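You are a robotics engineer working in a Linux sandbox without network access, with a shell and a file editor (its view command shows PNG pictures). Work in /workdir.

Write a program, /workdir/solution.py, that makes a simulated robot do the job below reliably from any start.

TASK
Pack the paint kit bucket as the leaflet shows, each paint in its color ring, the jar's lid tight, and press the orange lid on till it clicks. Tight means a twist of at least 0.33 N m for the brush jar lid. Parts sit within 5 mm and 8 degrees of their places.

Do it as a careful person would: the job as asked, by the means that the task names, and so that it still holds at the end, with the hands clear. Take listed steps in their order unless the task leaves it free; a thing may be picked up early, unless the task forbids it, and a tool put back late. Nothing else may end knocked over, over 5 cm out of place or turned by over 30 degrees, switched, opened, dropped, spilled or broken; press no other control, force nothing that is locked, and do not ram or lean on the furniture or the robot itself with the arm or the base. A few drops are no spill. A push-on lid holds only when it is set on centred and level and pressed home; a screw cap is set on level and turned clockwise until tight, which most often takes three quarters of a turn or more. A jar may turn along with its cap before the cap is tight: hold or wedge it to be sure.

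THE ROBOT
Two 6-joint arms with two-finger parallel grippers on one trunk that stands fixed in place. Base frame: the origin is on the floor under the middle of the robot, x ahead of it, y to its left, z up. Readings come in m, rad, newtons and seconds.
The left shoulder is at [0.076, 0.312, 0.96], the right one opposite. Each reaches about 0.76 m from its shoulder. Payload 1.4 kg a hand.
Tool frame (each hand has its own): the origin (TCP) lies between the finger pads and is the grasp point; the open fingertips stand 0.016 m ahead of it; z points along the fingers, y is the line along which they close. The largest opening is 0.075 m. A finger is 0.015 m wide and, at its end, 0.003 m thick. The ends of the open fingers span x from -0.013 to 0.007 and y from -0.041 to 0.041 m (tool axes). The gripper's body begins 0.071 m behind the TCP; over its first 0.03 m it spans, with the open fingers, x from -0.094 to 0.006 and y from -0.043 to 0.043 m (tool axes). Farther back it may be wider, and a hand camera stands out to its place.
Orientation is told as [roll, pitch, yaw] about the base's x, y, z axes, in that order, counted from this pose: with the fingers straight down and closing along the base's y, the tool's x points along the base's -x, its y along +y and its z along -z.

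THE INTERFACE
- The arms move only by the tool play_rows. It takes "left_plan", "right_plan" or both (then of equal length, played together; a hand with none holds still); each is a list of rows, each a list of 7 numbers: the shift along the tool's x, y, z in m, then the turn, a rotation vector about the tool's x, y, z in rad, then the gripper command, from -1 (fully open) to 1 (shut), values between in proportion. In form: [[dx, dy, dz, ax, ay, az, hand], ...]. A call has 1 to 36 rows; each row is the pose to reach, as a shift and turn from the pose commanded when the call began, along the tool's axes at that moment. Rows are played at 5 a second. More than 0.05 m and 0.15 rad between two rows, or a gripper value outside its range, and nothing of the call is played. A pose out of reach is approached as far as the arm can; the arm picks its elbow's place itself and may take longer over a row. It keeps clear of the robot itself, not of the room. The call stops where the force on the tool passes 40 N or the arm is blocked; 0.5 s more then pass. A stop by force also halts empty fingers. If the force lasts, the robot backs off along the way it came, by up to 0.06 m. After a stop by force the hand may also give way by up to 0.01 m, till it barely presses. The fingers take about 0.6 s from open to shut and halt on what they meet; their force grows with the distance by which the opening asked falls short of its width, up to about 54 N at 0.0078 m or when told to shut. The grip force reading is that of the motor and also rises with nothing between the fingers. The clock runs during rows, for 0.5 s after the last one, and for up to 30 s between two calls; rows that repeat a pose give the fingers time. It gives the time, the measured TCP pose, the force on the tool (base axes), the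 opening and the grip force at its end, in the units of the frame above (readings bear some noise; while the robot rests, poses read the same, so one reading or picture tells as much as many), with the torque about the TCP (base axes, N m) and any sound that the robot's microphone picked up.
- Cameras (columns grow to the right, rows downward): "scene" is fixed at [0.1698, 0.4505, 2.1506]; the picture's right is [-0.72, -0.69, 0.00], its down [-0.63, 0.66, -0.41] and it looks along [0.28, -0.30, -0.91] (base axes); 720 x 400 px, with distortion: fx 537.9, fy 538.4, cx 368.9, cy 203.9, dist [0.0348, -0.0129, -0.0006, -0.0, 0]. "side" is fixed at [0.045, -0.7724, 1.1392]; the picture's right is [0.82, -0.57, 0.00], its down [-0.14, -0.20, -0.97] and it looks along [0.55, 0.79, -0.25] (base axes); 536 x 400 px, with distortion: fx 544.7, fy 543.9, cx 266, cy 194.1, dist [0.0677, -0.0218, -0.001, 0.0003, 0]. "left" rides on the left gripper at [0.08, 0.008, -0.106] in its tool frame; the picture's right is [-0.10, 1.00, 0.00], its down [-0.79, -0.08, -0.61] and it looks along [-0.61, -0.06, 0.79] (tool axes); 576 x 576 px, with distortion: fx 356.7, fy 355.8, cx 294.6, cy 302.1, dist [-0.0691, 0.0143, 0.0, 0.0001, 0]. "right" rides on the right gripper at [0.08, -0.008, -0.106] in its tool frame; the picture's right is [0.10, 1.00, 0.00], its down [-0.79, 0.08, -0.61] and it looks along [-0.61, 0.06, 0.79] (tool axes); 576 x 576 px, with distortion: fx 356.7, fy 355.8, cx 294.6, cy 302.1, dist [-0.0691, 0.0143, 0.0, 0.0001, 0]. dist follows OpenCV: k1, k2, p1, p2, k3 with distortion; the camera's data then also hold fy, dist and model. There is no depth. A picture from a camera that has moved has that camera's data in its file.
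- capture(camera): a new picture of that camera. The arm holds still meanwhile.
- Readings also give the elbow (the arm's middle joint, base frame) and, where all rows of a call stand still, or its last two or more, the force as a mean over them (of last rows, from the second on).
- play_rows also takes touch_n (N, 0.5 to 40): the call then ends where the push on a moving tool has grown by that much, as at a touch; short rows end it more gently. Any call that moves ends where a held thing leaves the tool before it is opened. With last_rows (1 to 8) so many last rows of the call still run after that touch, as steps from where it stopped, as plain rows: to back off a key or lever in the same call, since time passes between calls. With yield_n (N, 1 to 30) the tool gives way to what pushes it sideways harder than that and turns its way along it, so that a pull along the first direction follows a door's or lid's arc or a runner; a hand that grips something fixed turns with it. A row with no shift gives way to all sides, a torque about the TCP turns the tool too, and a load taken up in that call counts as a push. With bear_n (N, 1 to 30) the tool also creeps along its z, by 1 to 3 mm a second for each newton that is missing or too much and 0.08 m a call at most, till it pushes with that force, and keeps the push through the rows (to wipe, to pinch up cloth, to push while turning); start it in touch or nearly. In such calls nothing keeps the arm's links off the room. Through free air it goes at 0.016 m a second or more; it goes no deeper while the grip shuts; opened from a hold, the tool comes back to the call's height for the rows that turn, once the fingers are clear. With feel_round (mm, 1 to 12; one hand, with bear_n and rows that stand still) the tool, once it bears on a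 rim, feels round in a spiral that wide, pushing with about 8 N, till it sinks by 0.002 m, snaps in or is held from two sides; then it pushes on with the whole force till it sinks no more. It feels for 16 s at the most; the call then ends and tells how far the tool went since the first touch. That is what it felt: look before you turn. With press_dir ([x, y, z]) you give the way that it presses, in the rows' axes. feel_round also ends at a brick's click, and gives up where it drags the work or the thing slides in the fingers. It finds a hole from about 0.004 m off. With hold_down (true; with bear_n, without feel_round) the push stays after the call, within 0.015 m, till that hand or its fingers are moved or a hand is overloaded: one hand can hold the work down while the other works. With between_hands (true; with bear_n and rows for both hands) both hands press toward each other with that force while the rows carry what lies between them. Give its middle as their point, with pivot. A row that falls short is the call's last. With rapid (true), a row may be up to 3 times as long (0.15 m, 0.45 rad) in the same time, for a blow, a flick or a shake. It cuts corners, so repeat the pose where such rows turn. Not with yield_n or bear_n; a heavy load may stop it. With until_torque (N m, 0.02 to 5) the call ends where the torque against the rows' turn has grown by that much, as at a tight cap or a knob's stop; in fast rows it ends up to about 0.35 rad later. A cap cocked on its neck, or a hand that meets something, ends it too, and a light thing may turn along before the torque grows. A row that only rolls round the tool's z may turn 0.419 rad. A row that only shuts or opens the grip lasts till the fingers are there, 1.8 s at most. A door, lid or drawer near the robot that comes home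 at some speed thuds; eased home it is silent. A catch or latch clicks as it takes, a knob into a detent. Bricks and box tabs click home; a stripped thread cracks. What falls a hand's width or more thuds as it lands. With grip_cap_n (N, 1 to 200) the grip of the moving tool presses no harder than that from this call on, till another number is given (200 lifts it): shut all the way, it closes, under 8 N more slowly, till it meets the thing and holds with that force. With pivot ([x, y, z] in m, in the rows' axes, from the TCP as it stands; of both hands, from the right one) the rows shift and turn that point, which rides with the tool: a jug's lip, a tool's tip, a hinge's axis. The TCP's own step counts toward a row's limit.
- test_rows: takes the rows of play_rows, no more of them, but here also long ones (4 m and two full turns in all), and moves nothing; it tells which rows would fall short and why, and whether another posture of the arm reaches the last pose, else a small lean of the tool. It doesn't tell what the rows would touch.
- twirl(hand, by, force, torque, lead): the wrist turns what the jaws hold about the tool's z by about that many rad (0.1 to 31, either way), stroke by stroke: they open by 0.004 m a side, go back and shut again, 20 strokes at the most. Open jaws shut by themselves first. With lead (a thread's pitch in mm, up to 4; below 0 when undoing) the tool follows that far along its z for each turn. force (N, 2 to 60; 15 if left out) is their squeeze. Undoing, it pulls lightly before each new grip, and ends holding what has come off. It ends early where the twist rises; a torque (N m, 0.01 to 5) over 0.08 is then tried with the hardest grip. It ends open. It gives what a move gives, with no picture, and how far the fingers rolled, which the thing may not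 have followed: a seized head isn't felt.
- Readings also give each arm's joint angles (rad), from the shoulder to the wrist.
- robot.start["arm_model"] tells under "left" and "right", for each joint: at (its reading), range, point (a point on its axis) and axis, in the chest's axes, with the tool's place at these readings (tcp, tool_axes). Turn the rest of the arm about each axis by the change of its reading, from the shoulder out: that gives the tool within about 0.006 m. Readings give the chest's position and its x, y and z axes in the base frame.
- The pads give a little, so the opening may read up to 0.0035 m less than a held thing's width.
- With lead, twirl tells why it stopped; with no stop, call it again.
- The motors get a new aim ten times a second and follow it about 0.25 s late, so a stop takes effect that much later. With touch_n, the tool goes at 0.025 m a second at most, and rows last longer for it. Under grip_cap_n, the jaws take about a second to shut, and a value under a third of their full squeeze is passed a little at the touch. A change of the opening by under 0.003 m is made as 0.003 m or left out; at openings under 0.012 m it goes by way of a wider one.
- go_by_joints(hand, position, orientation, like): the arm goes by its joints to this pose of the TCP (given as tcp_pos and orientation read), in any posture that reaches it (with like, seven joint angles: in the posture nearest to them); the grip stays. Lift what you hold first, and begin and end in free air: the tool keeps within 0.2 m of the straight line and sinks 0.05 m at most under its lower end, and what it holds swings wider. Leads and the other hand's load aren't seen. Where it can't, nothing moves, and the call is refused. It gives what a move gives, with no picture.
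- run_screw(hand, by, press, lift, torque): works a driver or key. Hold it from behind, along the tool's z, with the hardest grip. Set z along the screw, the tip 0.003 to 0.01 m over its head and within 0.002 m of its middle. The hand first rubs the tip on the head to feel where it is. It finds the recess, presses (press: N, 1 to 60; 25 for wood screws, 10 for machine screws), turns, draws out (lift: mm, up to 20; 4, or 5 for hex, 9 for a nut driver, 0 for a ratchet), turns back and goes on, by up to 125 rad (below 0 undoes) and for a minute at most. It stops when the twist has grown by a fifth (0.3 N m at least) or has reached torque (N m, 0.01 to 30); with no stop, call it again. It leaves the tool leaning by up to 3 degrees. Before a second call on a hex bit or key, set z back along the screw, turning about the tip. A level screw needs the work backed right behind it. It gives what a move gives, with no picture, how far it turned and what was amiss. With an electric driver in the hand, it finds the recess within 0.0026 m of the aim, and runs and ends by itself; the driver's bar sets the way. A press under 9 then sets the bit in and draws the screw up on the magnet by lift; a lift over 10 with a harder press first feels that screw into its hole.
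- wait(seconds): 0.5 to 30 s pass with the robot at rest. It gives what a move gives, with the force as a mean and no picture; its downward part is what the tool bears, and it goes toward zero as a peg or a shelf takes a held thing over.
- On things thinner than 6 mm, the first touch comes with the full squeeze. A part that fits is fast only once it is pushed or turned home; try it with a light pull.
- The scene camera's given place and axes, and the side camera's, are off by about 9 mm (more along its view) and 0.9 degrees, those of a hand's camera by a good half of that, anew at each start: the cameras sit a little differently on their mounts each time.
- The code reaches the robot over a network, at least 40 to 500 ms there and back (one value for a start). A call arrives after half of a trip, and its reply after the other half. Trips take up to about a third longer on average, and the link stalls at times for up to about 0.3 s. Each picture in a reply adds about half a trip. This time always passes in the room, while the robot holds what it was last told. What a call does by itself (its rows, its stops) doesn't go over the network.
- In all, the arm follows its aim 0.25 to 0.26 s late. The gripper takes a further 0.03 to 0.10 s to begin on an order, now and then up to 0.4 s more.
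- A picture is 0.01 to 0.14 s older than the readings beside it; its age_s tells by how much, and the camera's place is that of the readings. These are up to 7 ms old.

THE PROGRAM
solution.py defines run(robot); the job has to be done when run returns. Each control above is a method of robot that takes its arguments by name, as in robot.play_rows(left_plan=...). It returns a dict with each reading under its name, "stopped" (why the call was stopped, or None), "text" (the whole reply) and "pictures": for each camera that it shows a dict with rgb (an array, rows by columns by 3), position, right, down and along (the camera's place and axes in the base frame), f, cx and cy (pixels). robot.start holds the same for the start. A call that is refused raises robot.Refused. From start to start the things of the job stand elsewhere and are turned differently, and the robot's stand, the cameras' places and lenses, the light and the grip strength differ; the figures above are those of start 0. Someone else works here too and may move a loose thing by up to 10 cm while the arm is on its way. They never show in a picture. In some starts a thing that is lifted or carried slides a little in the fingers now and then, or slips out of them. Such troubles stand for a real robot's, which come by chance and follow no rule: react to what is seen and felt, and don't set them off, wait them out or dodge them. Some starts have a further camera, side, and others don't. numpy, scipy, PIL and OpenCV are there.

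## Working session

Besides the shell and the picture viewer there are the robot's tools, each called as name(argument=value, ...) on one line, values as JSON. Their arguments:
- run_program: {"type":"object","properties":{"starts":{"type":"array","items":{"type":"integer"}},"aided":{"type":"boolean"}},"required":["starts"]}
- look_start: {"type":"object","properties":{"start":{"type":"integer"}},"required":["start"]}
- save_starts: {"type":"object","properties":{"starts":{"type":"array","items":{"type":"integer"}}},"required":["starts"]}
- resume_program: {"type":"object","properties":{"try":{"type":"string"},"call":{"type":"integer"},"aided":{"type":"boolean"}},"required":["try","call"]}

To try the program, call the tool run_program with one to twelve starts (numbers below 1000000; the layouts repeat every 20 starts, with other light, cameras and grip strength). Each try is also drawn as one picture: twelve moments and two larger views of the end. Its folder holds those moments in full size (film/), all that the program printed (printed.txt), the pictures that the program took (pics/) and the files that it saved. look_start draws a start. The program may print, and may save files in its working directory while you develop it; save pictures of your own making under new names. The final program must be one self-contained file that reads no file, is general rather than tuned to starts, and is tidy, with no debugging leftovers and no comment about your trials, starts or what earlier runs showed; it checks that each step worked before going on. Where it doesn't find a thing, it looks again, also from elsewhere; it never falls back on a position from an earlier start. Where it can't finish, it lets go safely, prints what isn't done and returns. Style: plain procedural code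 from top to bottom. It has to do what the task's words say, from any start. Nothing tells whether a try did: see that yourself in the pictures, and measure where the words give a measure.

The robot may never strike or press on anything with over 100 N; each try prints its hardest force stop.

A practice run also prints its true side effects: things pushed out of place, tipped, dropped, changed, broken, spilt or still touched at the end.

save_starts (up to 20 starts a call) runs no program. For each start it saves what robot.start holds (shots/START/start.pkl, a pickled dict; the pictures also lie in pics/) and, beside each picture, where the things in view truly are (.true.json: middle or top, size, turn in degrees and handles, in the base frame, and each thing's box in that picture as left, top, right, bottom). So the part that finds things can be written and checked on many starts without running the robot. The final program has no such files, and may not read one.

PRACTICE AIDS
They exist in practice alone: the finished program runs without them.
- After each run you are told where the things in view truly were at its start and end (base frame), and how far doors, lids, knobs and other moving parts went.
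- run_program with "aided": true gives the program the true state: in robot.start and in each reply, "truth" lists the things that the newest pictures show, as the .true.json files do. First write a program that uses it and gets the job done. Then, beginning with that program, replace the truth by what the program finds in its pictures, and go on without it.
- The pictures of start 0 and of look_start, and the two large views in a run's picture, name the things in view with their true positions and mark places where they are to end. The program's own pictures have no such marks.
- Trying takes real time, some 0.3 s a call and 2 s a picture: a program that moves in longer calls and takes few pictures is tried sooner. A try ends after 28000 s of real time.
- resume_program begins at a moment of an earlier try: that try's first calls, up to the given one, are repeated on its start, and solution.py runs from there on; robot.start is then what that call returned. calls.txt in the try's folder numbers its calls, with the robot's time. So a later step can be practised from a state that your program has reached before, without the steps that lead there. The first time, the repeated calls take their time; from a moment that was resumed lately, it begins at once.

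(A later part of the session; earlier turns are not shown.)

View /workdir/tmp/a.png

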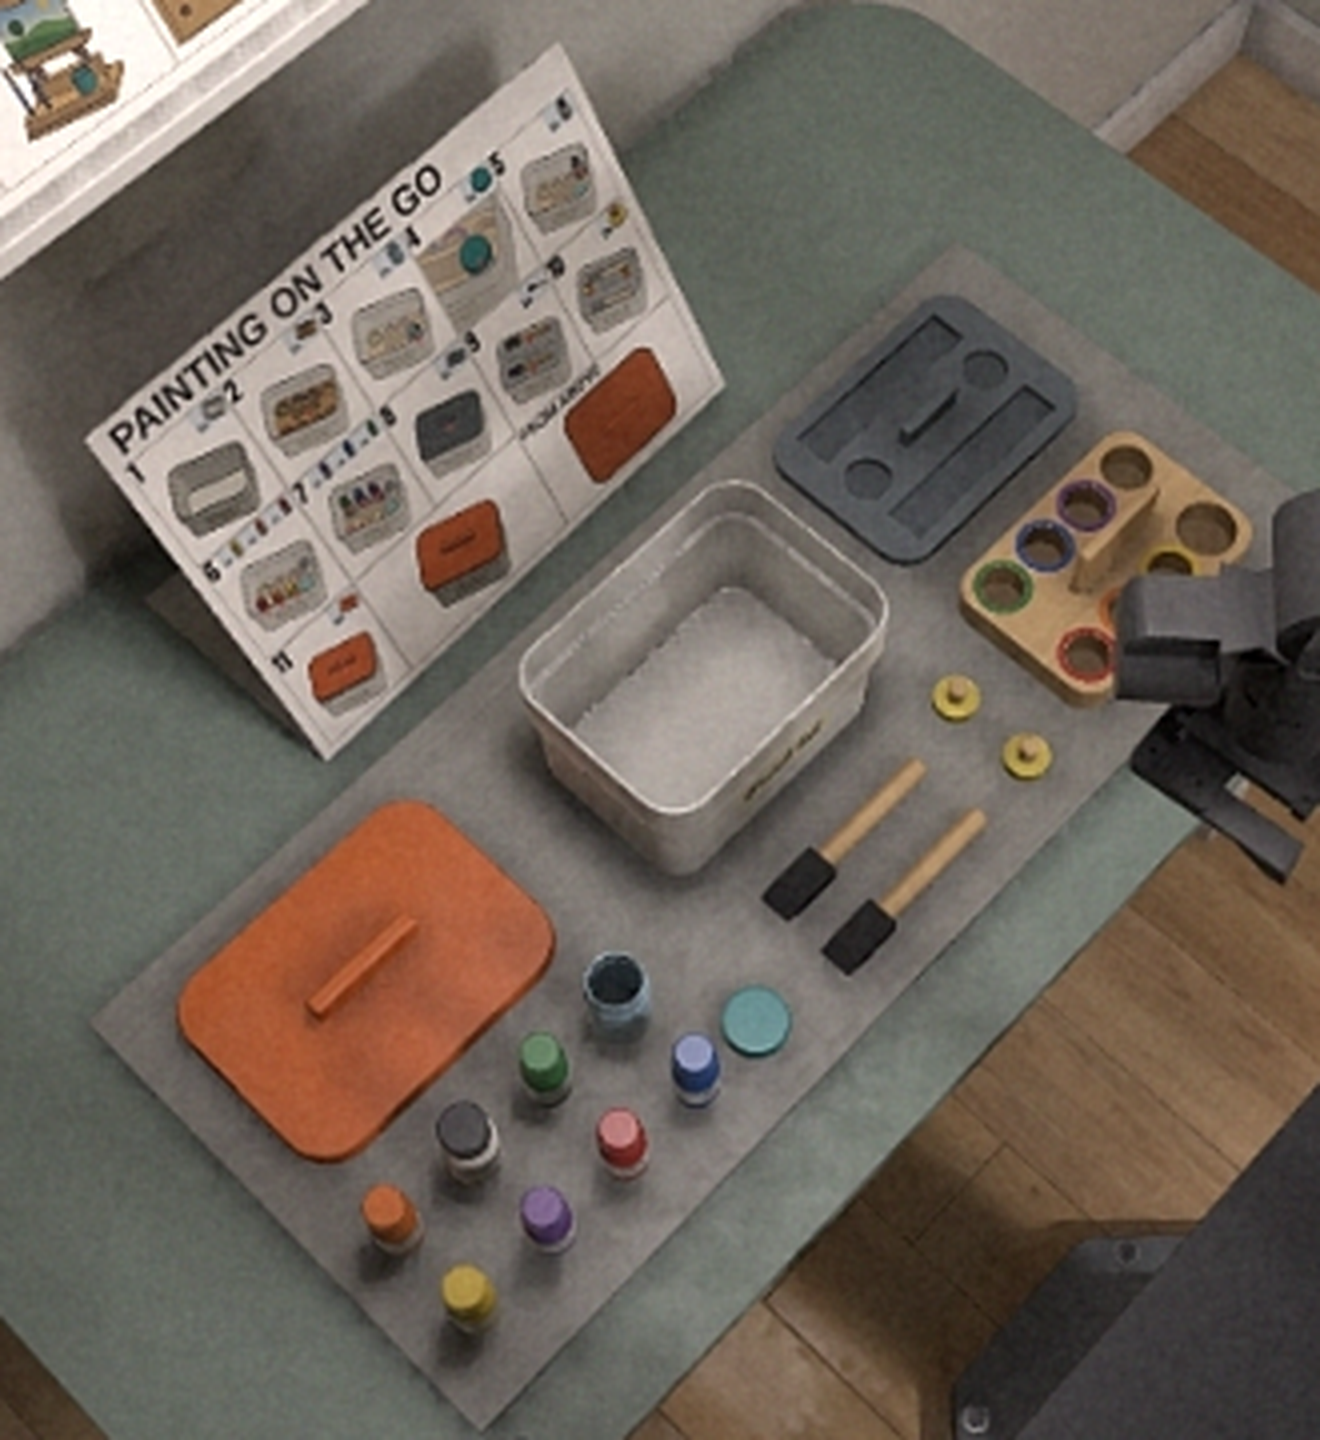

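View /workdir/tmp/b.png

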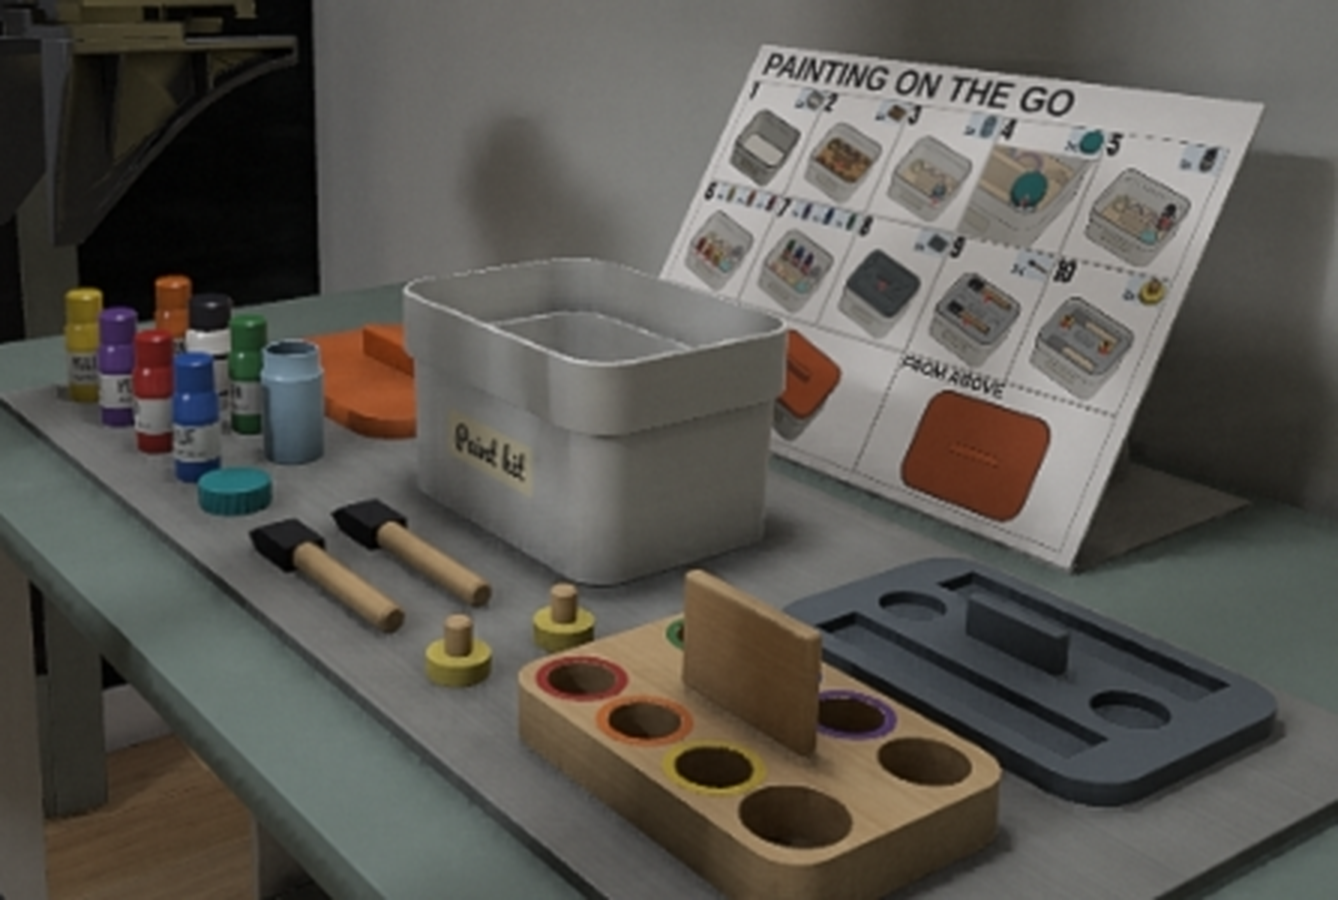

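View /workdir/tmp/m0.png

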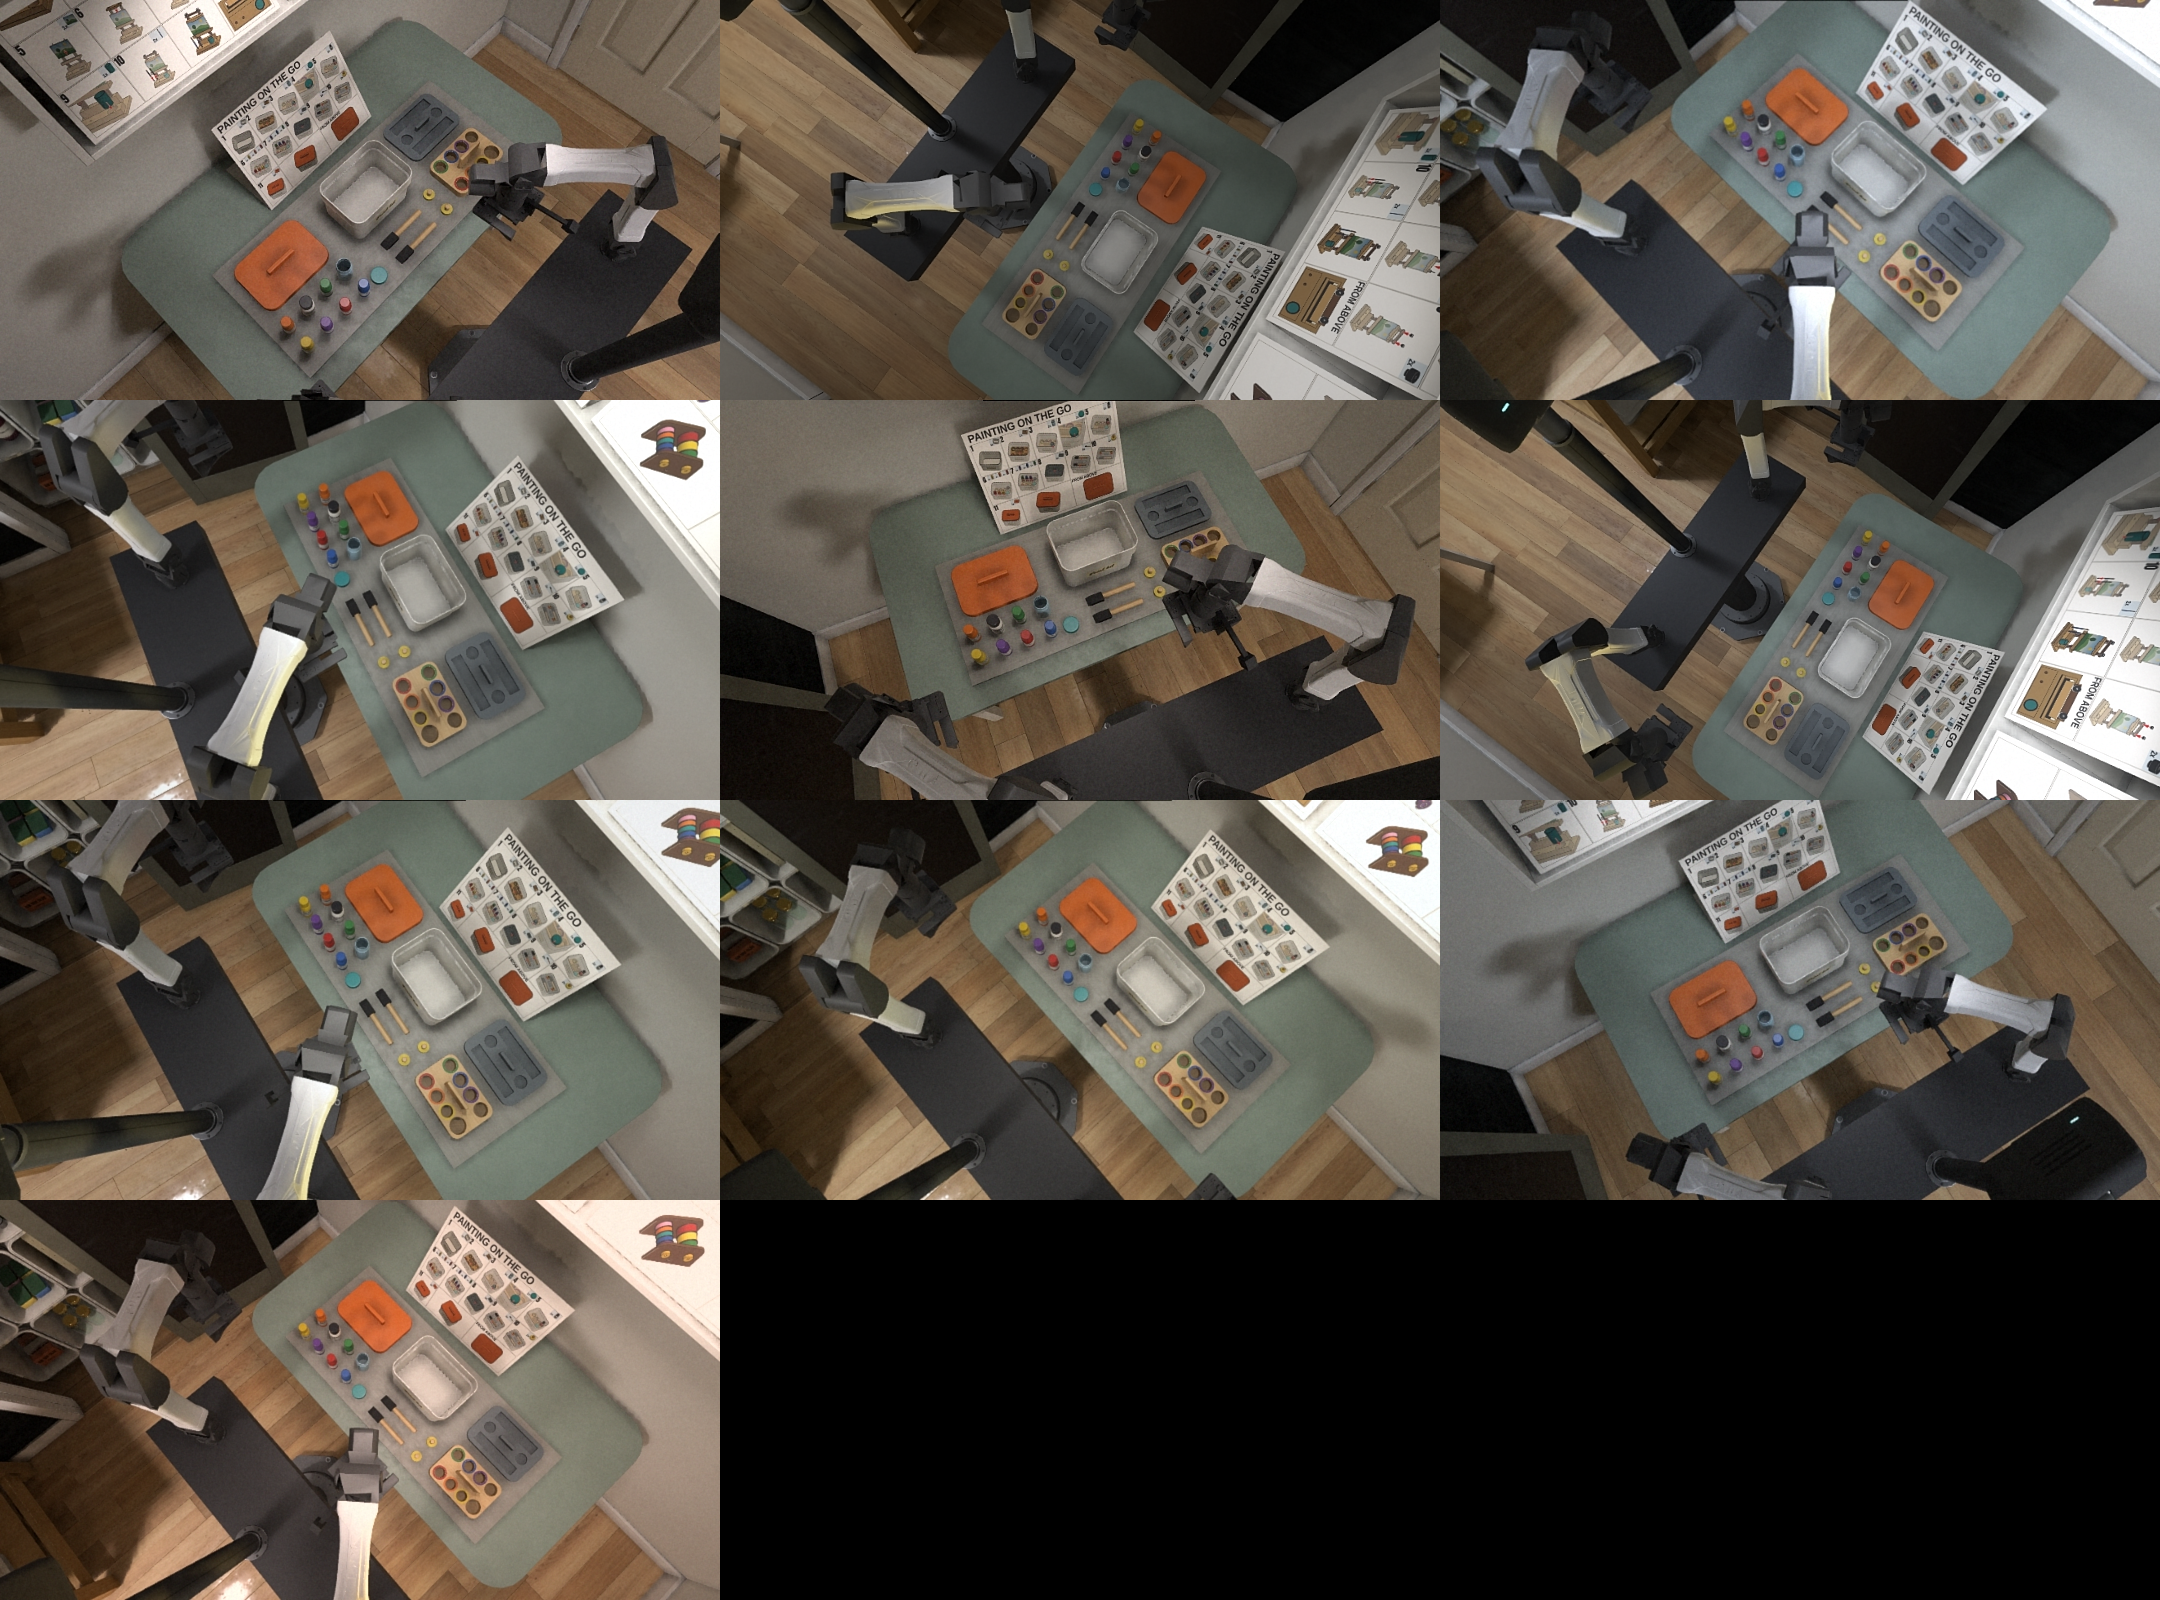

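View /workdir/tmp/m1.png

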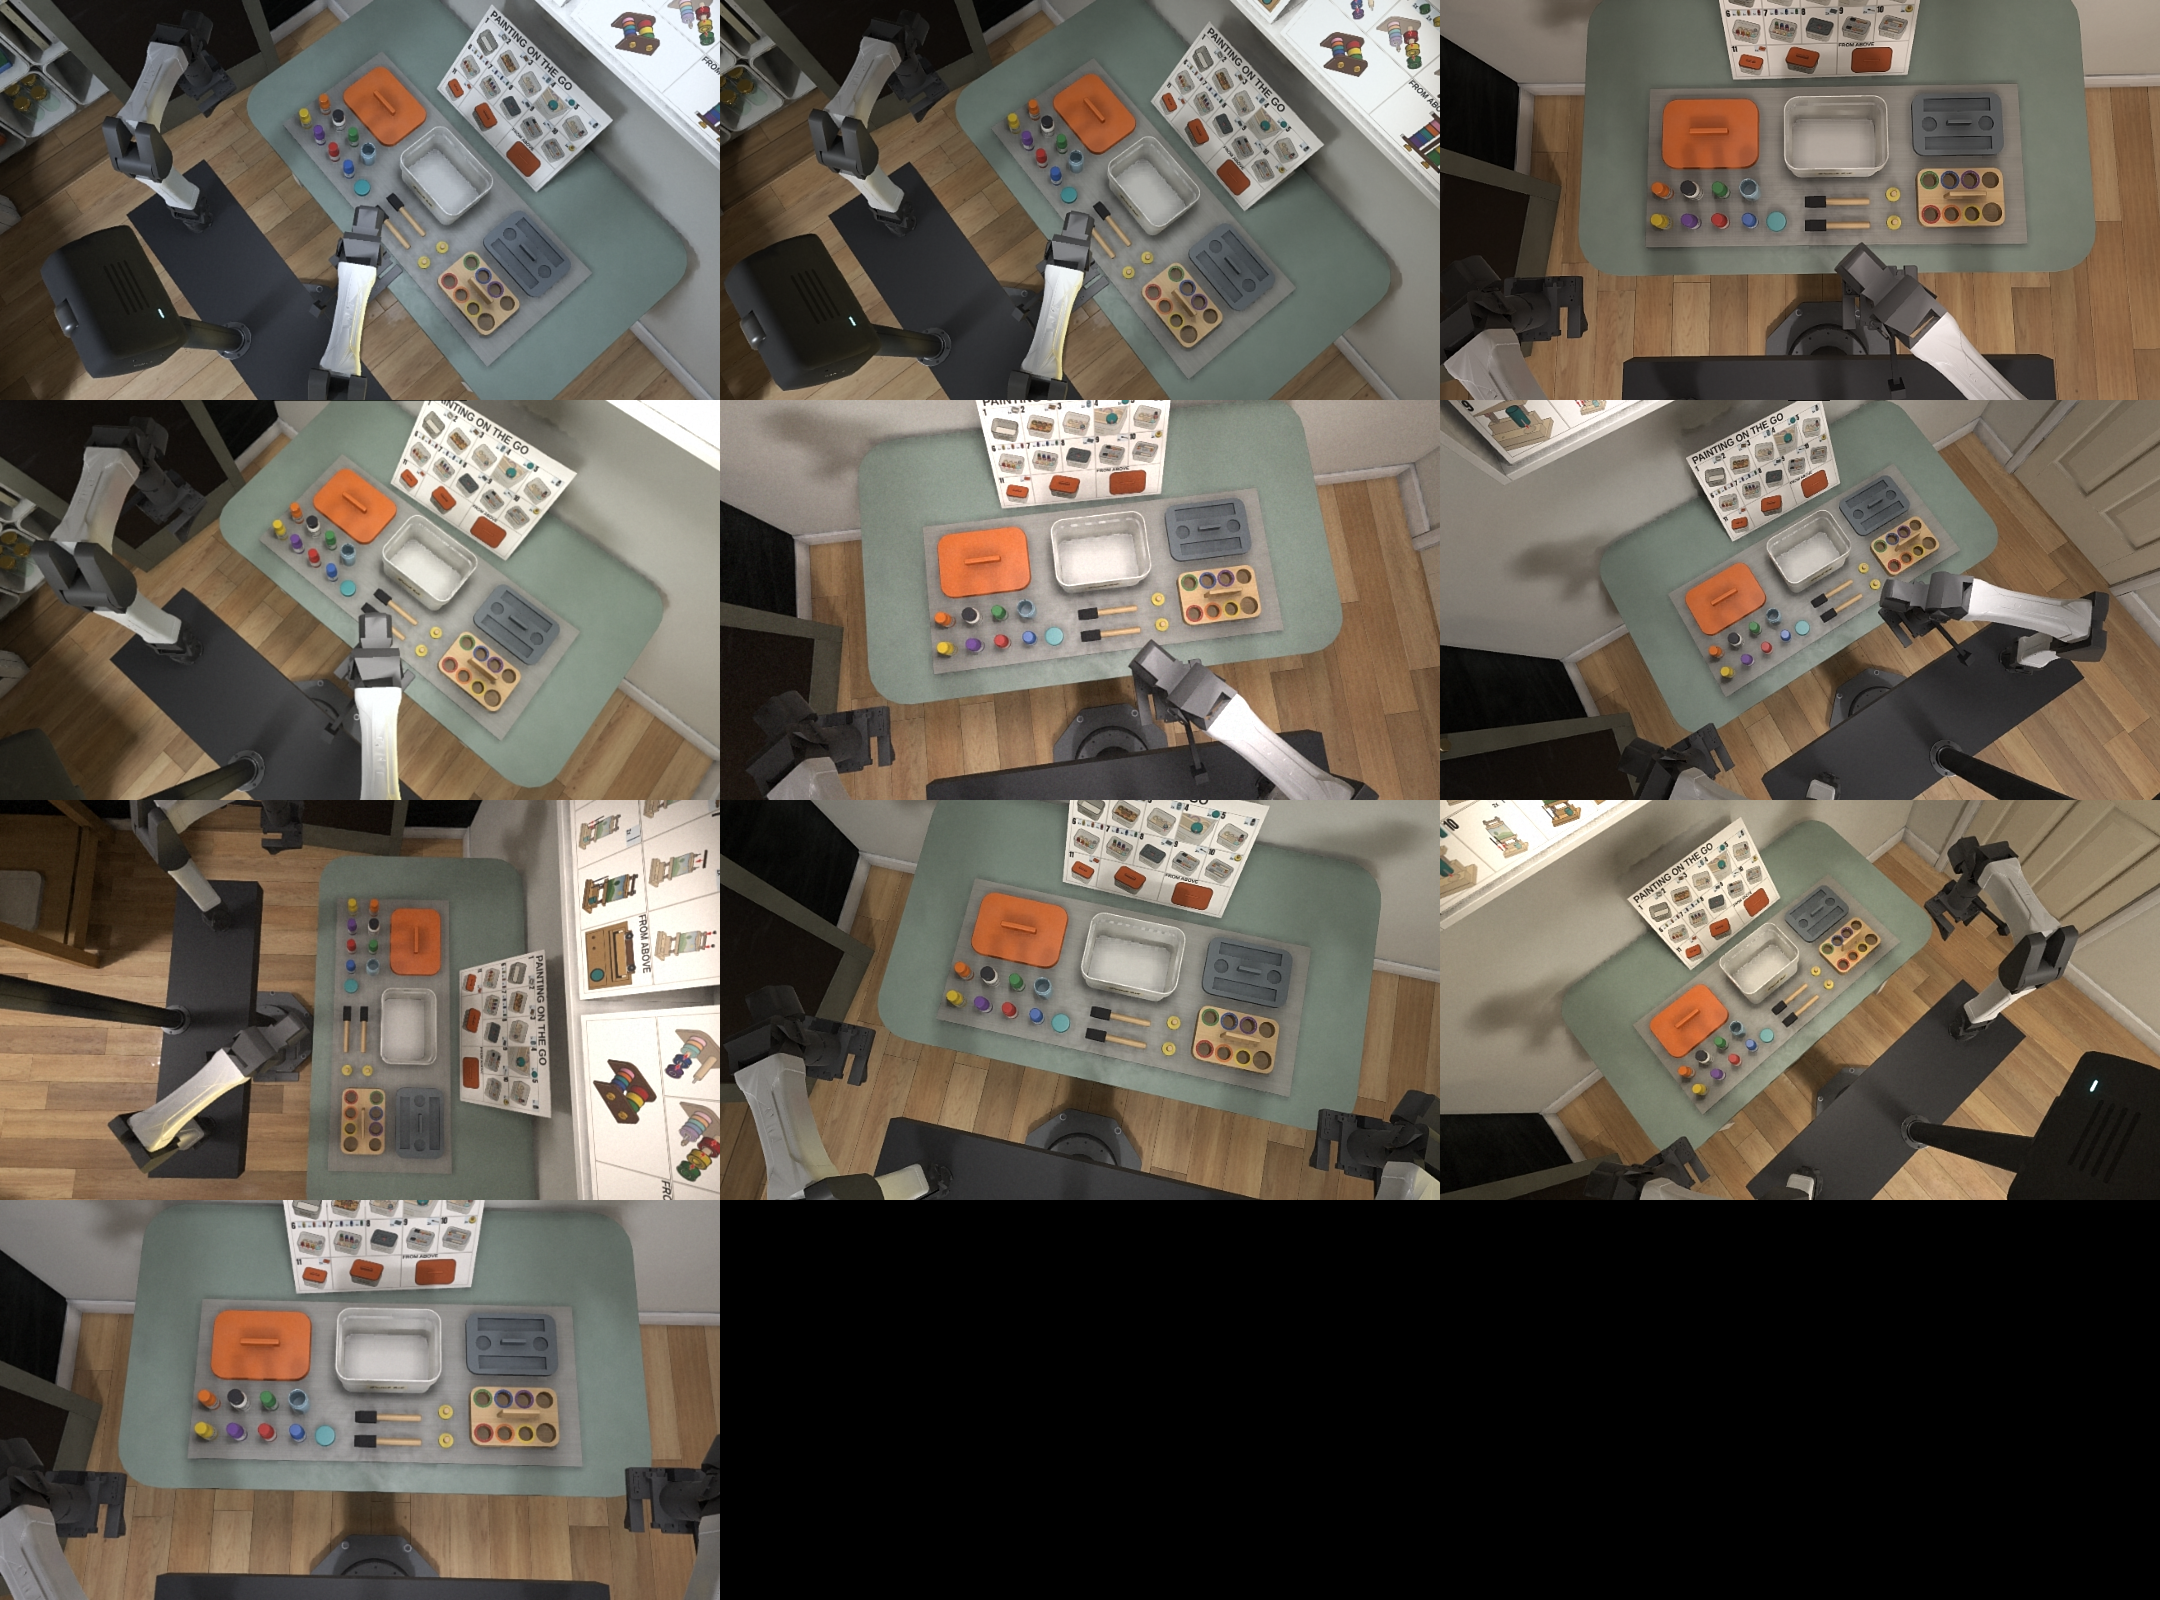

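```bash
cd /workdir; python3 -c "
import json,pickle,numpy as np
np.set_printoptions(precision=3,suppress=True,linewidth=200)
for s in range(20):
    d=json.load(open(f'shots/{s}/pics/000_scene.true.json'))['things']
    p=pickle.load(open(f'shots/{s}/start.pkl','rb'))
    print(s,len(d),[k for k in p if k in('scene','side','left','right')],p['chest position'],p['left_tcp_pos'],p['right_tcp_pos'],p['scene']['position'],p['scene']['f'], p['side']['position'] if 'side' in p else None)
    print('   ',' | '.join(f\"{t['name'][-8:]} {t['centre'][0]:.3f} {t['centre'][1]:.3f} {t['foot_top_z'][0]:.3f} {t['yaw']:.0f}\" for t in d))
"
```

```text
Traceback (most recent call last):
  File "<string>", line 7, in <module>
    print(s,len(d),[k for k in p if k in('scene','side','left','right')],p['chest position'],p['left_tcp_pos'],p['right_tcp_pos'],p['scene']['position'],p['scene']['f'], p['side']['position'] if 'side' in p else None)
                                                                                                                                  ~^^^^^^^^^
KeyError: 'scene'
```

look_start(start=12)

```text
time_s: 0.0
left_tcp_pos: [0.2473, 0.4845, 1.0077]
left_orientation: [0.009, 0.002, 0.007]
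left_ft_force: [0.6, 0.3, -0.2]
left_torque: [0.01, -0.01, 0.02]
left_opening: 0.0749
left_finger_force: 0.2
left_joint angles: [-0.67, 0.091, 0.0, 1.621, 1.426, 1.58, -0.661]
left_elbow: [0.094, 0.327, 1.2229]
right_tcp_pos: [0.2626, -0.0675, 1.0109]
right_orientation: [0.014, 0.002, 0.012]
right_ft_force: [0.1, -0.2, 0.1]
right_torque: [-0.02, -0.04, -0.03]
right_opening: 0.0749
right_finger_force: 0.1
right_joint angles: [0.752, 0.26, 0.0, 1.407, 1.468, 1.56, 0.738]
right_elbow: [0.1242, -0.2399, 1.2151]
chest position: [-0.0001, 0.0002, 0.9599]
chest axes: [[1.0, 0.0, 0.0], [0.0, 1.0, 0.0], [0.0, 0.0, 1.0]]
pictures: runs/002_start12/pics/000_scene.png, runs/002_start12/pics/000_right.png, runs/002_start12/pics/000_left.png, runs/002_start12/pics/000_side.png
```

```bash
cd /workdir; python3 -c "
import json,pickle,numpy as np
np.set_printoptions(precision=3,suppress=True,linewidth=200)
for s in range(20):
    d=json.load(open(f'shots/{s}/pics/000_scene.true.json'))['things']
    p=pickle.load(open(f'shots/{s}/start.pkl','rb'))
    P=p['pictures']
    print(s,len(d),list(P),p['chest position'],p['left_tcp_pos'],p['right_tcp_pos'],P['scene']['position'],P['scene']['f'], P['side']['position'] if 'side' in P else None, P['left']['f'],P['left']['rgb'].shape)
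    print('   ',' | '.join(f\"{t['name'][-6:]} {t['centre'][0]:.3f} {t['centre'][1]:.3f} {t['yaw']:.0f}\" for t in d), d[0]['foot_top_z'])
"; ls runs runs/*
```

```text
0 16 ['scene', 'right', 'left', 'side'] [0.0, 0.0, 0.9602] [0.246, 0.4835, 1.0081] [0.2526, -0.1048, 1.0103] [0.17  0.451 2.151] 537.9 [ 0.045 -0.772  1.139] 356.7 (576, 576, 3)
     caddy 0.505 -0.290 -90 |  paint 0.455 0.253 -16 |  paint 0.525 0.385 95 |  paint 0.455 0.385 -90 |  paint 0.525 0.253 169 |  paint 0.455 0.187 21 |  paint 0.455 0.319 -53 | bottle 0.525 0.319 -10 | sh jar 0.525 0.187 -90 | h tray 0.680 -0.295 -90 |  brush 0.445 -0.010 -90 | dauber 0.450 -0.140 -90 |  brush 0.500 -0.010 -90 | dauber 0.515 -0.140 -90 | ar lid 0.455 0.130 -90 | it lid 0.665 0.285 -90 [0.749, 0.833]
1 16 ['scene', 'right', 'left', 'side'] [-0.0, 0.0002, 0.9599] [0.2464, 0.4822, 1.0092] [0.2548, -0.0976, 1.0107] [ 0.553 -0.083  1.903] 340.8 [-0.117 -1.068  1.232] 356.7 (576, 576, 3)
     caddy 0.505 -0.290 -90 |  paint 0.455 0.253 -16 |  paint 0.525 0.385 95 |  paint 0.455 0.385 -90 |  paint 0.525 0.253 169 |  paint 0.455 0.187 21 |  paint 0.455 0.319 -53 | bottle 0.525 0.319 -10 | sh jar 0.525 0.187 -90 | h tray 0.680 -0.295 -90 |  brush 0.445 -0.010 -90 | dauber 0.450 -0.140 -90 |  brush 0.500 -0.010 -90 | dauber 0.515 -0.140 -90 | ar lid 0.455 0.130 -90 | it lid 0.665 0.285 -90 [0.749, 0.833]
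2 16 ['scene', 'right', 'left', 'side'] [-0.0, 0.0002, 0.9598] [0.246, 0.4821, 1.0091] [0.262, -0.0814, 1.0103] [ 0.254 -0.108  1.862] 400.7 [-0.007 -0.748  1.105] 356.7 (576, 576, 3)
     caddy 0.505 -0.290 -90 |  paint 0.455 0.253 -16 |  paint 0.525 0.385 95 |  paint 0.455 0.385 -90 |  paint 0.525 0.253 169 |  paint 0.455 0.187 21 |  paint 0.455 0.319 -53 | bottle 0.525 0.319 -10 | sh jar 0.525 0.187 -90 | h tray 0.680 -0.295 -90 |  brush 0.445 -0.010 -90 | dauber 0.450 -0.140 -90 |  brush 0.500 -0.010 -90 | dauber 0.515 -0.140 -90 | ar lid 0.455 0.130 -90 | it lid 0.665 0.285 -90 [0.749, 0.833]
3 16 ['scene', 'right', 'left', 'side'] [0.0, -0.0001, 0.9601] [0.2455, 0.4828, 1.0072] [0.2631, -0.0659, 1.0109] [ 0.344 -0.243  1.847] 392.9 [ 0.099 -1.133  1.339] 356.7 (576, 576, 3)
     caddy 0.505 -0.290 -90 |  paint 0.455 0.253 -16 |  paint 0.525 0.385 95 |  paint 0.455 0.385 -90 |  paint 0.525 0.253 169 |  paint 0.455 0.187 21 |  paint 0.455 0.319 -53 | bottle 0.525 0.319 -10 | sh jar 0.525 0.187 -90 | h tray 0.680 -0.295 -90 |  brush 0.445 -0.010 -90 | dauber 0.450 -0.140 -90 |  brush 0.500 -0.010 -90 | dauber 0.515 -0.140 -90 | ar lid 0.455 0.130 -90 | it lid 0.665 0.285 -90 [0.749, 0.833]
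4 16 ['scene', 'right', 'left', 'side'] [0.0001, 0.0003, 0.9601] [0.2458, 0.483, 1.0063] [0.2522, -0.0997, 1.0107] [0.15  0.198 1.826] 405.9 [-0.213 -0.988  1.302] 356.7 (576, 576, 3)
     caddy 0.505 -0.290 -90 |  paint 0.455 0.253 -16 |  paint 0.525 0.385 95 |  paint 0.455 0.385 -90 |  paint 0.525 0.253 169 |  paint 0.455 0.187 21 |  paint 0.455 0.319 -53 | bottle 0.525 0.319 -10 | sh jar 0.525 0.187 -90 | h tray 0.680 -0.295 -90 |  brush 0.445 -0.010 -90 | dauber 0.450 -0.140 -90 |  brush 0.500 -0.010 -90 | dauber 0.515 -0.140 -90 | ar lid 0.455 0.130 -90 | it lid 0.665 0.285 -90 [0.749, 0.833]
5 16 ['scene', 'right', 'left', 'side'] [-0.0001, -0.0001, 0.96] [0.2435, 0.4826, 1.0094] [0.2763, -0.4395, 1.0074] [ 0.54  -0.092  1.919] 327.6 [-0.103  1.175  1.184] 356.7 (576, 576, 3)
     caddy 0.505 -0.290 -90 |  paint 0.455 0.253 -16 |  paint 0.525 0.385 95 |  paint 0.455 0.385 -90 |  paint 0.525 0.253 169 |  paint 0.455 0.187 21 |  paint 0.455 0.319 -53 | bottle 0.525 0.319 -10 | sh jar 0.525 0.187 -90 | h tray 0.680 -0.295 -90 |  brush 0.445 -0.010 -90 | dauber 0.450 -0.140 -90 |  brush 0.500 -0.010 -90 | dauber 0.515 -0.140 -90 | ar lid 0.455 0.130 -90 | it lid 0.665 0.285 -90 [0.749, 0.833]
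6 16 ['scene', 'right', 'left', 'side'] [-0.0001, 0.0001, 0.96] [0.247, 0.4834, 1.007] [0.2584, -0.081, 1.0111] [ 0.318 -0.179  1.859] 399.8 [ 0.336 -0.827  1.299] 356.7 (576, 576, 3)
     caddy 0.505 -0.290 -90 |  paint 0.455 0.253 -16 |  paint 0.525 0.385 95 |  paint 0.455 0.385 -90 |  paint 0.525 0.253 169 |  paint 0.455 0.187 21 |  paint 0.455 0.319 -53 | bottle 0.525 0.319 -10 | sh jar 0.525 0.187 -90 | h tray 0.680 -0.295 -90 |  brush 0.445 -0.010 -90 | dauber 0.450 -0.140 -90 |  brush 0.500 -0.010 -90 | dauber 0.515 -0.140 -90 | ar lid 0.455 0.130 -90 | it lid 0.665 0.285 -90 [0.749, 0.833]
7 16 ['scene', 'right', 'left', 'side'] [-0.0002, 0.0001, 0.9599] [0.247, 0.483, 1.0081] [0.2769, -0.4391, 1.0082] [ 0.31  -0.064  1.904] 388.9 [0.161 0.92  1.093] 356.7 (576, 576, 3)
     caddy 0.505 -0.290 -90 |  paint 0.455 0.253 -16 |  paint 0.525 0.385 95 |  paint 0.455 0.385 -90 |  paint 0.525 0.253 169 |  paint 0.455 0.187 21 |  paint 0.455 0.319 -53 | bottle 0.525 0.319 -10 | sh jar 0.525 0.187 -90 | h tray 0.680 -0.295 -90 |  brush 0.445 -0.010 -90 | dauber 0.450 -0.140 -90 |  brush 0.500 -0.010 -90 | dauber 0.515 -0.140 -90 | ar lid 0.455 0.130 -90 | it lid 0.665 0.285 -90 [0.749, 0.833]
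8 16 ['scene', 'right', 'left', 'side'] [-0.0001, 0.0002, 0.9599] [0.2403, 0.48, 1.0071] [0.2588, -0.0931, 1.0103] [0.181 0.245 2.205] 521.5 [ 0.108 -1.161  1.272] 356.7 (576, 576, 3)
     caddy 0.505 -0.290 -90 |  paint 0.455 0.253 -16 |  paint 0.525 0.385 95 |  paint 0.455 0.385 -90 |  paint 0.525 0.253 169 |  paint 0.455 0.187 21 |  paint 0.455 0.319 -53 | bottle 0.525 0.319 -10 | sh jar 0.525 0.187 -90 | h tray 0.680 -0.295 -90 |  brush 0.445 -0.010 -90 | dauber 0.450 -0.140 -90 |  brush 0.500 -0.010 -90 | dauber 0.515 -0.140 -90 | ar lid 0.455 0.130 -90 | it lid 0.665 0.285 -90 [0.749, 0.833]
9 16 ['scene', 'right', 'left', 'side'] [-0.0001, -0.0001, 0.96] [0.2459, 0.4821, 1.0069] [0.262, -0.0761, 1.0103] [ 0.323 -0.064  1.879] 355.7 [-0.046 -0.69   1.205] 356.7 (576, 576, 3)
     caddy 0.505 -0.290 -90 |  paint 0.455 0.253 -16 |  paint 0.525 0.385 95 |  paint 0.455 0.385 -90 |  paint 0.525 0.253 169 |  paint 0.455 0.187 21 |  paint 0.455 0.319 -53 | bottle 0.525 0.319 -10 | sh jar 0.525 0.187 -90 | h tray 0.680 -0.295 -90 |  brush 0.445 -0.010 -90 | dauber 0.450 -0.140 -90 |  brush 0.500 -0.010 -90 | dauber 0.515 -0.140 -90 | ar lid 0.455 0.130 -90 | it lid 0.665 0.285 -90 [0.749, 0.833]
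10 16 ['scene', 'right', 'left', 'side'] [-0.0002, -0.0001, 0.9601] [0.2401, 0.4795, 1.0074] [0.2548, -0.0992, 1.0104] [ 0.182 -0.268  2.186] 537.9 [ 0.137 -1.151  1.348] 356.7 (576, 576, 3)
     caddy 0.505 -0.290 -90 |  paint 0.455 0.253 -16 |  paint 0.525 0.385 95 |  paint 0.455 0.385 -90 |  paint 0.525 0.253 169 |  paint 0.455 0.187 21 |  paint 0.455 0.319 -53 | bottle 0.525 0.319 -10 | sh jar 0.525 0.187 -90 | h tray 0.680 -0.295 -90 |  brush 0.445 -0.010 -90 | dauber 0.450 -0.140 -90 |  brush 0.500 -0.010 -90 | dauber 0.515 -0.140 -90 | ar lid 0.455 0.130 -90 | it lid 0.665 0.285 -90 [0.749, 0.833]
11 16 ['scene', 'right', 'left', 'side'] [-0.0, -0.0, 0.9601] [0.2411, 0.4812, 1.0089] [0.2561, -0.0926, 1.0106] [ 0.212 -0.254  2.189] 537.9 [-0.045 -1.107  1.234] 356.7 (576, 576, 3)
     caddy 0.505 -0.290 -90 |  paint 0.455 0.253 -16 |  paint 0.525 0.385 95 |  paint 0.455 0.385 -90 |  paint 0.525 0.253 169 |  paint 0.455 0.187 21 |  paint 0.455 0.319 -53 | bottle 0.525 0.319 -10 | sh jar 0.525 0.187 -90 | h tray 0.680 -0.295 -90 |  brush 0.445 -0.010 -90 | dauber 0.450 -0.140 -90 |  brush 0.500 -0.010 -90 | dauber 0.515 -0.140 -90 | ar lid 0.455 0.130 -90 | it lid 0.665 0.285 -90 [0.749, 0.833]
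12 16 ['scene', 'right', 'left', 'side'] [-0.0001, 0.0002, 0.9599] [0.2473, 0.4845, 1.0077] [0.2626, -0.0675, 1.0109] [0.343 0.046 1.893] 499.1 [ 0.182 -0.774  1.321] 356.7 (576, 576, 3)
     caddy 0.505 -0.290 -90 |  paint 0.455 0.253 -16 |  paint 0.525 0.385 95 |  paint 0.455 0.385 -90 |  paint 0.525 0.253 169 |  paint 0.455 0.187 21 |  paint 0.455 0.319 -53 | bottle 0.525 0.319 -10 | sh jar 0.525 0.187 -90 | h tray 0.680 -0.295 -90 |  brush 0.445 -0.010 -90 | dauber 0.450 -0.140 -90 |  brush 0.500 -0.010 -90 | dauber 0.515 -0.140 -90 | ar lid 0.455 0.130 -90 | it lid 0.665 0.285 -90 [0.749, 0.833]
13 16 ['scene', 'right', 'left', 'side'] [-0.0002, -0.0, 0.96] [0.246, 0.4829, 1.0076] [0.2549, -0.0981, 1.0098] [ 0.243 -0.131  1.849] 402.6 [-0.215 -1.01   1.208] 356.7 (576, 576, 3)
     caddy 0.505 -0.290 -90 |  paint 0.455 0.253 -16 |  paint 0.525 0.385 95 |  paint 0.455 0.385 -90 |  paint 0.525 0.253 169 |  paint 0.455 0.187 21 |  paint 0.455 0.319 -53 | bottle 0.525 0.319 -10 | sh jar 0.525 0.187 -90 | h tray 0.680 -0.295 -90 |  brush 0.445 -0.010 -90 | dauber 0.450 -0.140 -90 |  brush 0.500 -0.010 -90 | dauber 0.515 -0.140 -90 | ar lid 0.455 0.130 -90 | it lid 0.665 0.285 -90 [0.749, 0.833]
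14 16 ['scene', 'right', 'left', 'side'] [-0.0, -0.0, 0.9601] [0.2458, 0.483, 1.0061] [0.2583, -0.0811, 1.0112] [0.333 0.061 1.888] 460.0 [-0.184 -1.016  1.27 ] 356.7 (576, 576, 3)
     caddy 0.505 -0.290 -90 |  paint 0.455 0.253 -16 |  paint 0.525 0.385 95 |  paint 0.455 0.385 -90 |  paint 0.525 0.253 169 |  paint 0.455 0.187 21 |  paint 0.455 0.319 -53 | bottle 0.525 0.319 -10 | sh jar 0.525 0.187 -90 | h tray 0.680 -0.295 -90 |  brush 0.445 -0.010 -90 | dauber 0.450 -0.140 -90 |  brush 0.500 -0.010 -90 | dauber 0.515 -0.140 -90 | ar lid 0.455 0.130 -90 | it lid 0.665 0.285 -90 [0.749, 0.833]
15 16 ['scene', 'right', 'left', 'side'] [0.0001, -0.0002, 0.96] [0.2443, 0.4827, 1.0075] [0.2617, -0.0831, 1.0106] [0.272 0.214 1.864] 363.2 [ 0.034 -0.746  1.211] 356.7 (576, 576, 3)
     caddy 0.505 -0.290 -90 |  paint 0.455 0.253 -16 |  paint 0.525 0.385 95 |  paint 0.455 0.385 -90 |  paint 0.525 0.253 169 |  paint 0.455 0.187 21 |  paint 0.455 0.319 -53 | bottle 0.525 0.319 -10 | sh jar 0.525 0.187 -90 | h tray 0.680 -0.295 -90 |  brush 0.445 -0.010 -90 | dauber 0.450 -0.140 -90 |  brush 0.500 -0.010 -90 | dauber 0.515 -0.140 -90 | ar lid 0.455 0.130 -90 | it lid 0.665 0.285 -90 [0.749, 0.833]
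16 16 ['scene', 'right', 'left', 'side'] [-0.0002, -0.0001, 0.9599] [0.2452, 0.4831, 1.007] [0.2596, -0.0892, 1.0103] [ 0.511 -0.083  1.899] 350.3 [ 0.055 -0.782  1.112] 356.7 (576, 576, 3)
     caddy 0.505 -0.290 -90 |  paint 0.455 0.253 -16 |  paint 0.525 0.385 95 |  paint 0.455 0.385 -90 |  paint 0.525 0.253 169 |  paint 0.455 0.187 21 |  paint 0.455 0.319 -53 | bottle 0.525 0.319 -10 | sh jar 0.525 0.187 -90 | h tray 0.680 -0.295 -90 |  brush 0.445 -0.010 -90 | dauber 0.450 -0.140 -90 |  brush 0.500 -0.010 -90 | dauber 0.515 -0.140 -90 | ar lid 0.455 0.130 -90 | it lid 0.665 0.285 -90 [0.749, 0.833]
17 16 ['scene', 'right', 'left', 'side'] [0.0, 0.0001, 0.9598] [0.2445, 0.4821, 1.0095] [0.2757, -0.4389, 1.0069] [0.323 0.03  1.909] 474.2 [0.118 0.894 1.141] 356.7 (576, 576, 3)
     caddy 0.505 -0.290 -90 |  paint 0.455 0.253 -16 |  paint 0.525 0.385 95 |  paint 0.455 0.385 -90 |  paint 0.525 0.253 169 |  paint 0.455 0.187 21 |  paint 0.455 0.319 -53 | bottle 0.525 0.319 -10 | sh jar 0.525 0.187 -90 | h tray 0.680 -0.295 -90 |  brush 0.445 -0.010 -90 | dauber 0.450 -0.140 -90 |  brush 0.500 -0.010 -90 | dauber 0.515 -0.140 -90 | ar lid 0.455 0.130 -90 | it lid 0.665 0.285 -90 [0.749, 0.833]
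18 16 ['scene', 'right', 'left', 'side'] [0.0001, 0.0001, 0.96] [0.2462, 0.4842, 1.0074] [0.2765, -0.4399, 1.0069] [0.204 0.183 1.864] 345.6 [ 0.412 -0.905  1.233] 356.7 (576, 576, 3)
     caddy 0.505 -0.290 -90 |  paint 0.455 0.253 -16 |  paint 0.525 0.385 95 |  paint 0.455 0.385 -90 |  paint 0.525 0.253 169 |  paint 0.455 0.187 21 |  paint 0.455 0.319 -53 | bottle 0.525 0.319 -10 | sh jar 0.525 0.187 -90 | h tray 0.680 -0.295 -90 |  brush 0.445 -0.010 -90 | dauber 0.450 -0.140 -90 |  brush 0.500 -0.010 -90 | dauber 0.515 -0.140 -90 | ar lid 0.455 0.130 -90 | it lid 0.665 0.285 -90 [0.749, 0.833]
19 16 ['scene', 'right', 'left', 'side'] [-0.0, -0.0001, 0.9599] [0.2463, 0.4845, 1.0068] [0.2767, -0.4388, 1.0082] [0.276 0.038 1.9  ] 522.9 [ 0.281 -1.255  1.239] 356.7 (576, 576, 3)
     caddy 0.505 -0.290 -90 |  paint 0.455 0.253 -16 |  paint 0.525 0.385 95 |  paint 0.455 0.385 -90 |  paint 0.525 0.253 169 |  paint 0.455 0.187 21 |  paint 0.455 0.319 -53 | bottle 0.525 0.319 -10 | sh jar 0.525 0.187 -90 | h tray 0.680 -0.295 -90 |  brush 0.445 -0.010 -90 | dauber 0.450 -0.140 -90 |  brush 0.500 -0.010 -90 | dauber 0.515 -0.140 -90 | ar lid 0.455 0.130 -90 | it lid 0.665 0.285 -90 [0.749, 0.833]
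runs:
002_start12

runs/002_start12:
pics
```

View /workdir/runs/002_start12/pics/000_scene.png

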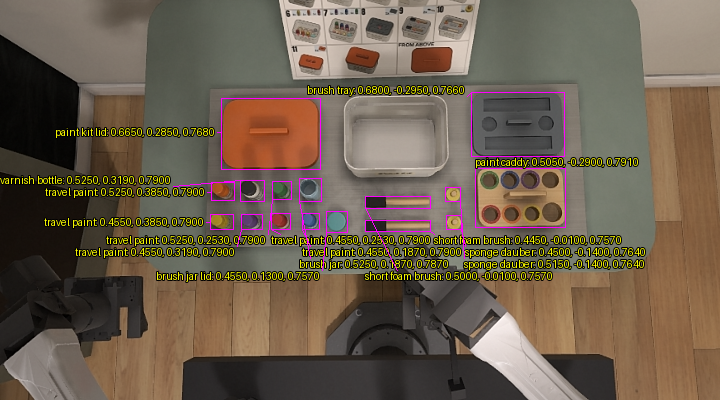

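```bash
cd /workdir; python3 -c "
from PIL import Image
W=Image.new('RGB',(576*3,576*2))
for j,(s,c) in enumerate([(0,'right'),(5,'right'),(12,'right'),(0,'left'),(5,'left'),(12,'left')]):
    W.paste(Image.open(f'shots/{s}/pics/000_{c}.png'),((j%3)*576,(j//3)*576))
W.save('tmp/a.png')
"
```

```text
(no output)
```

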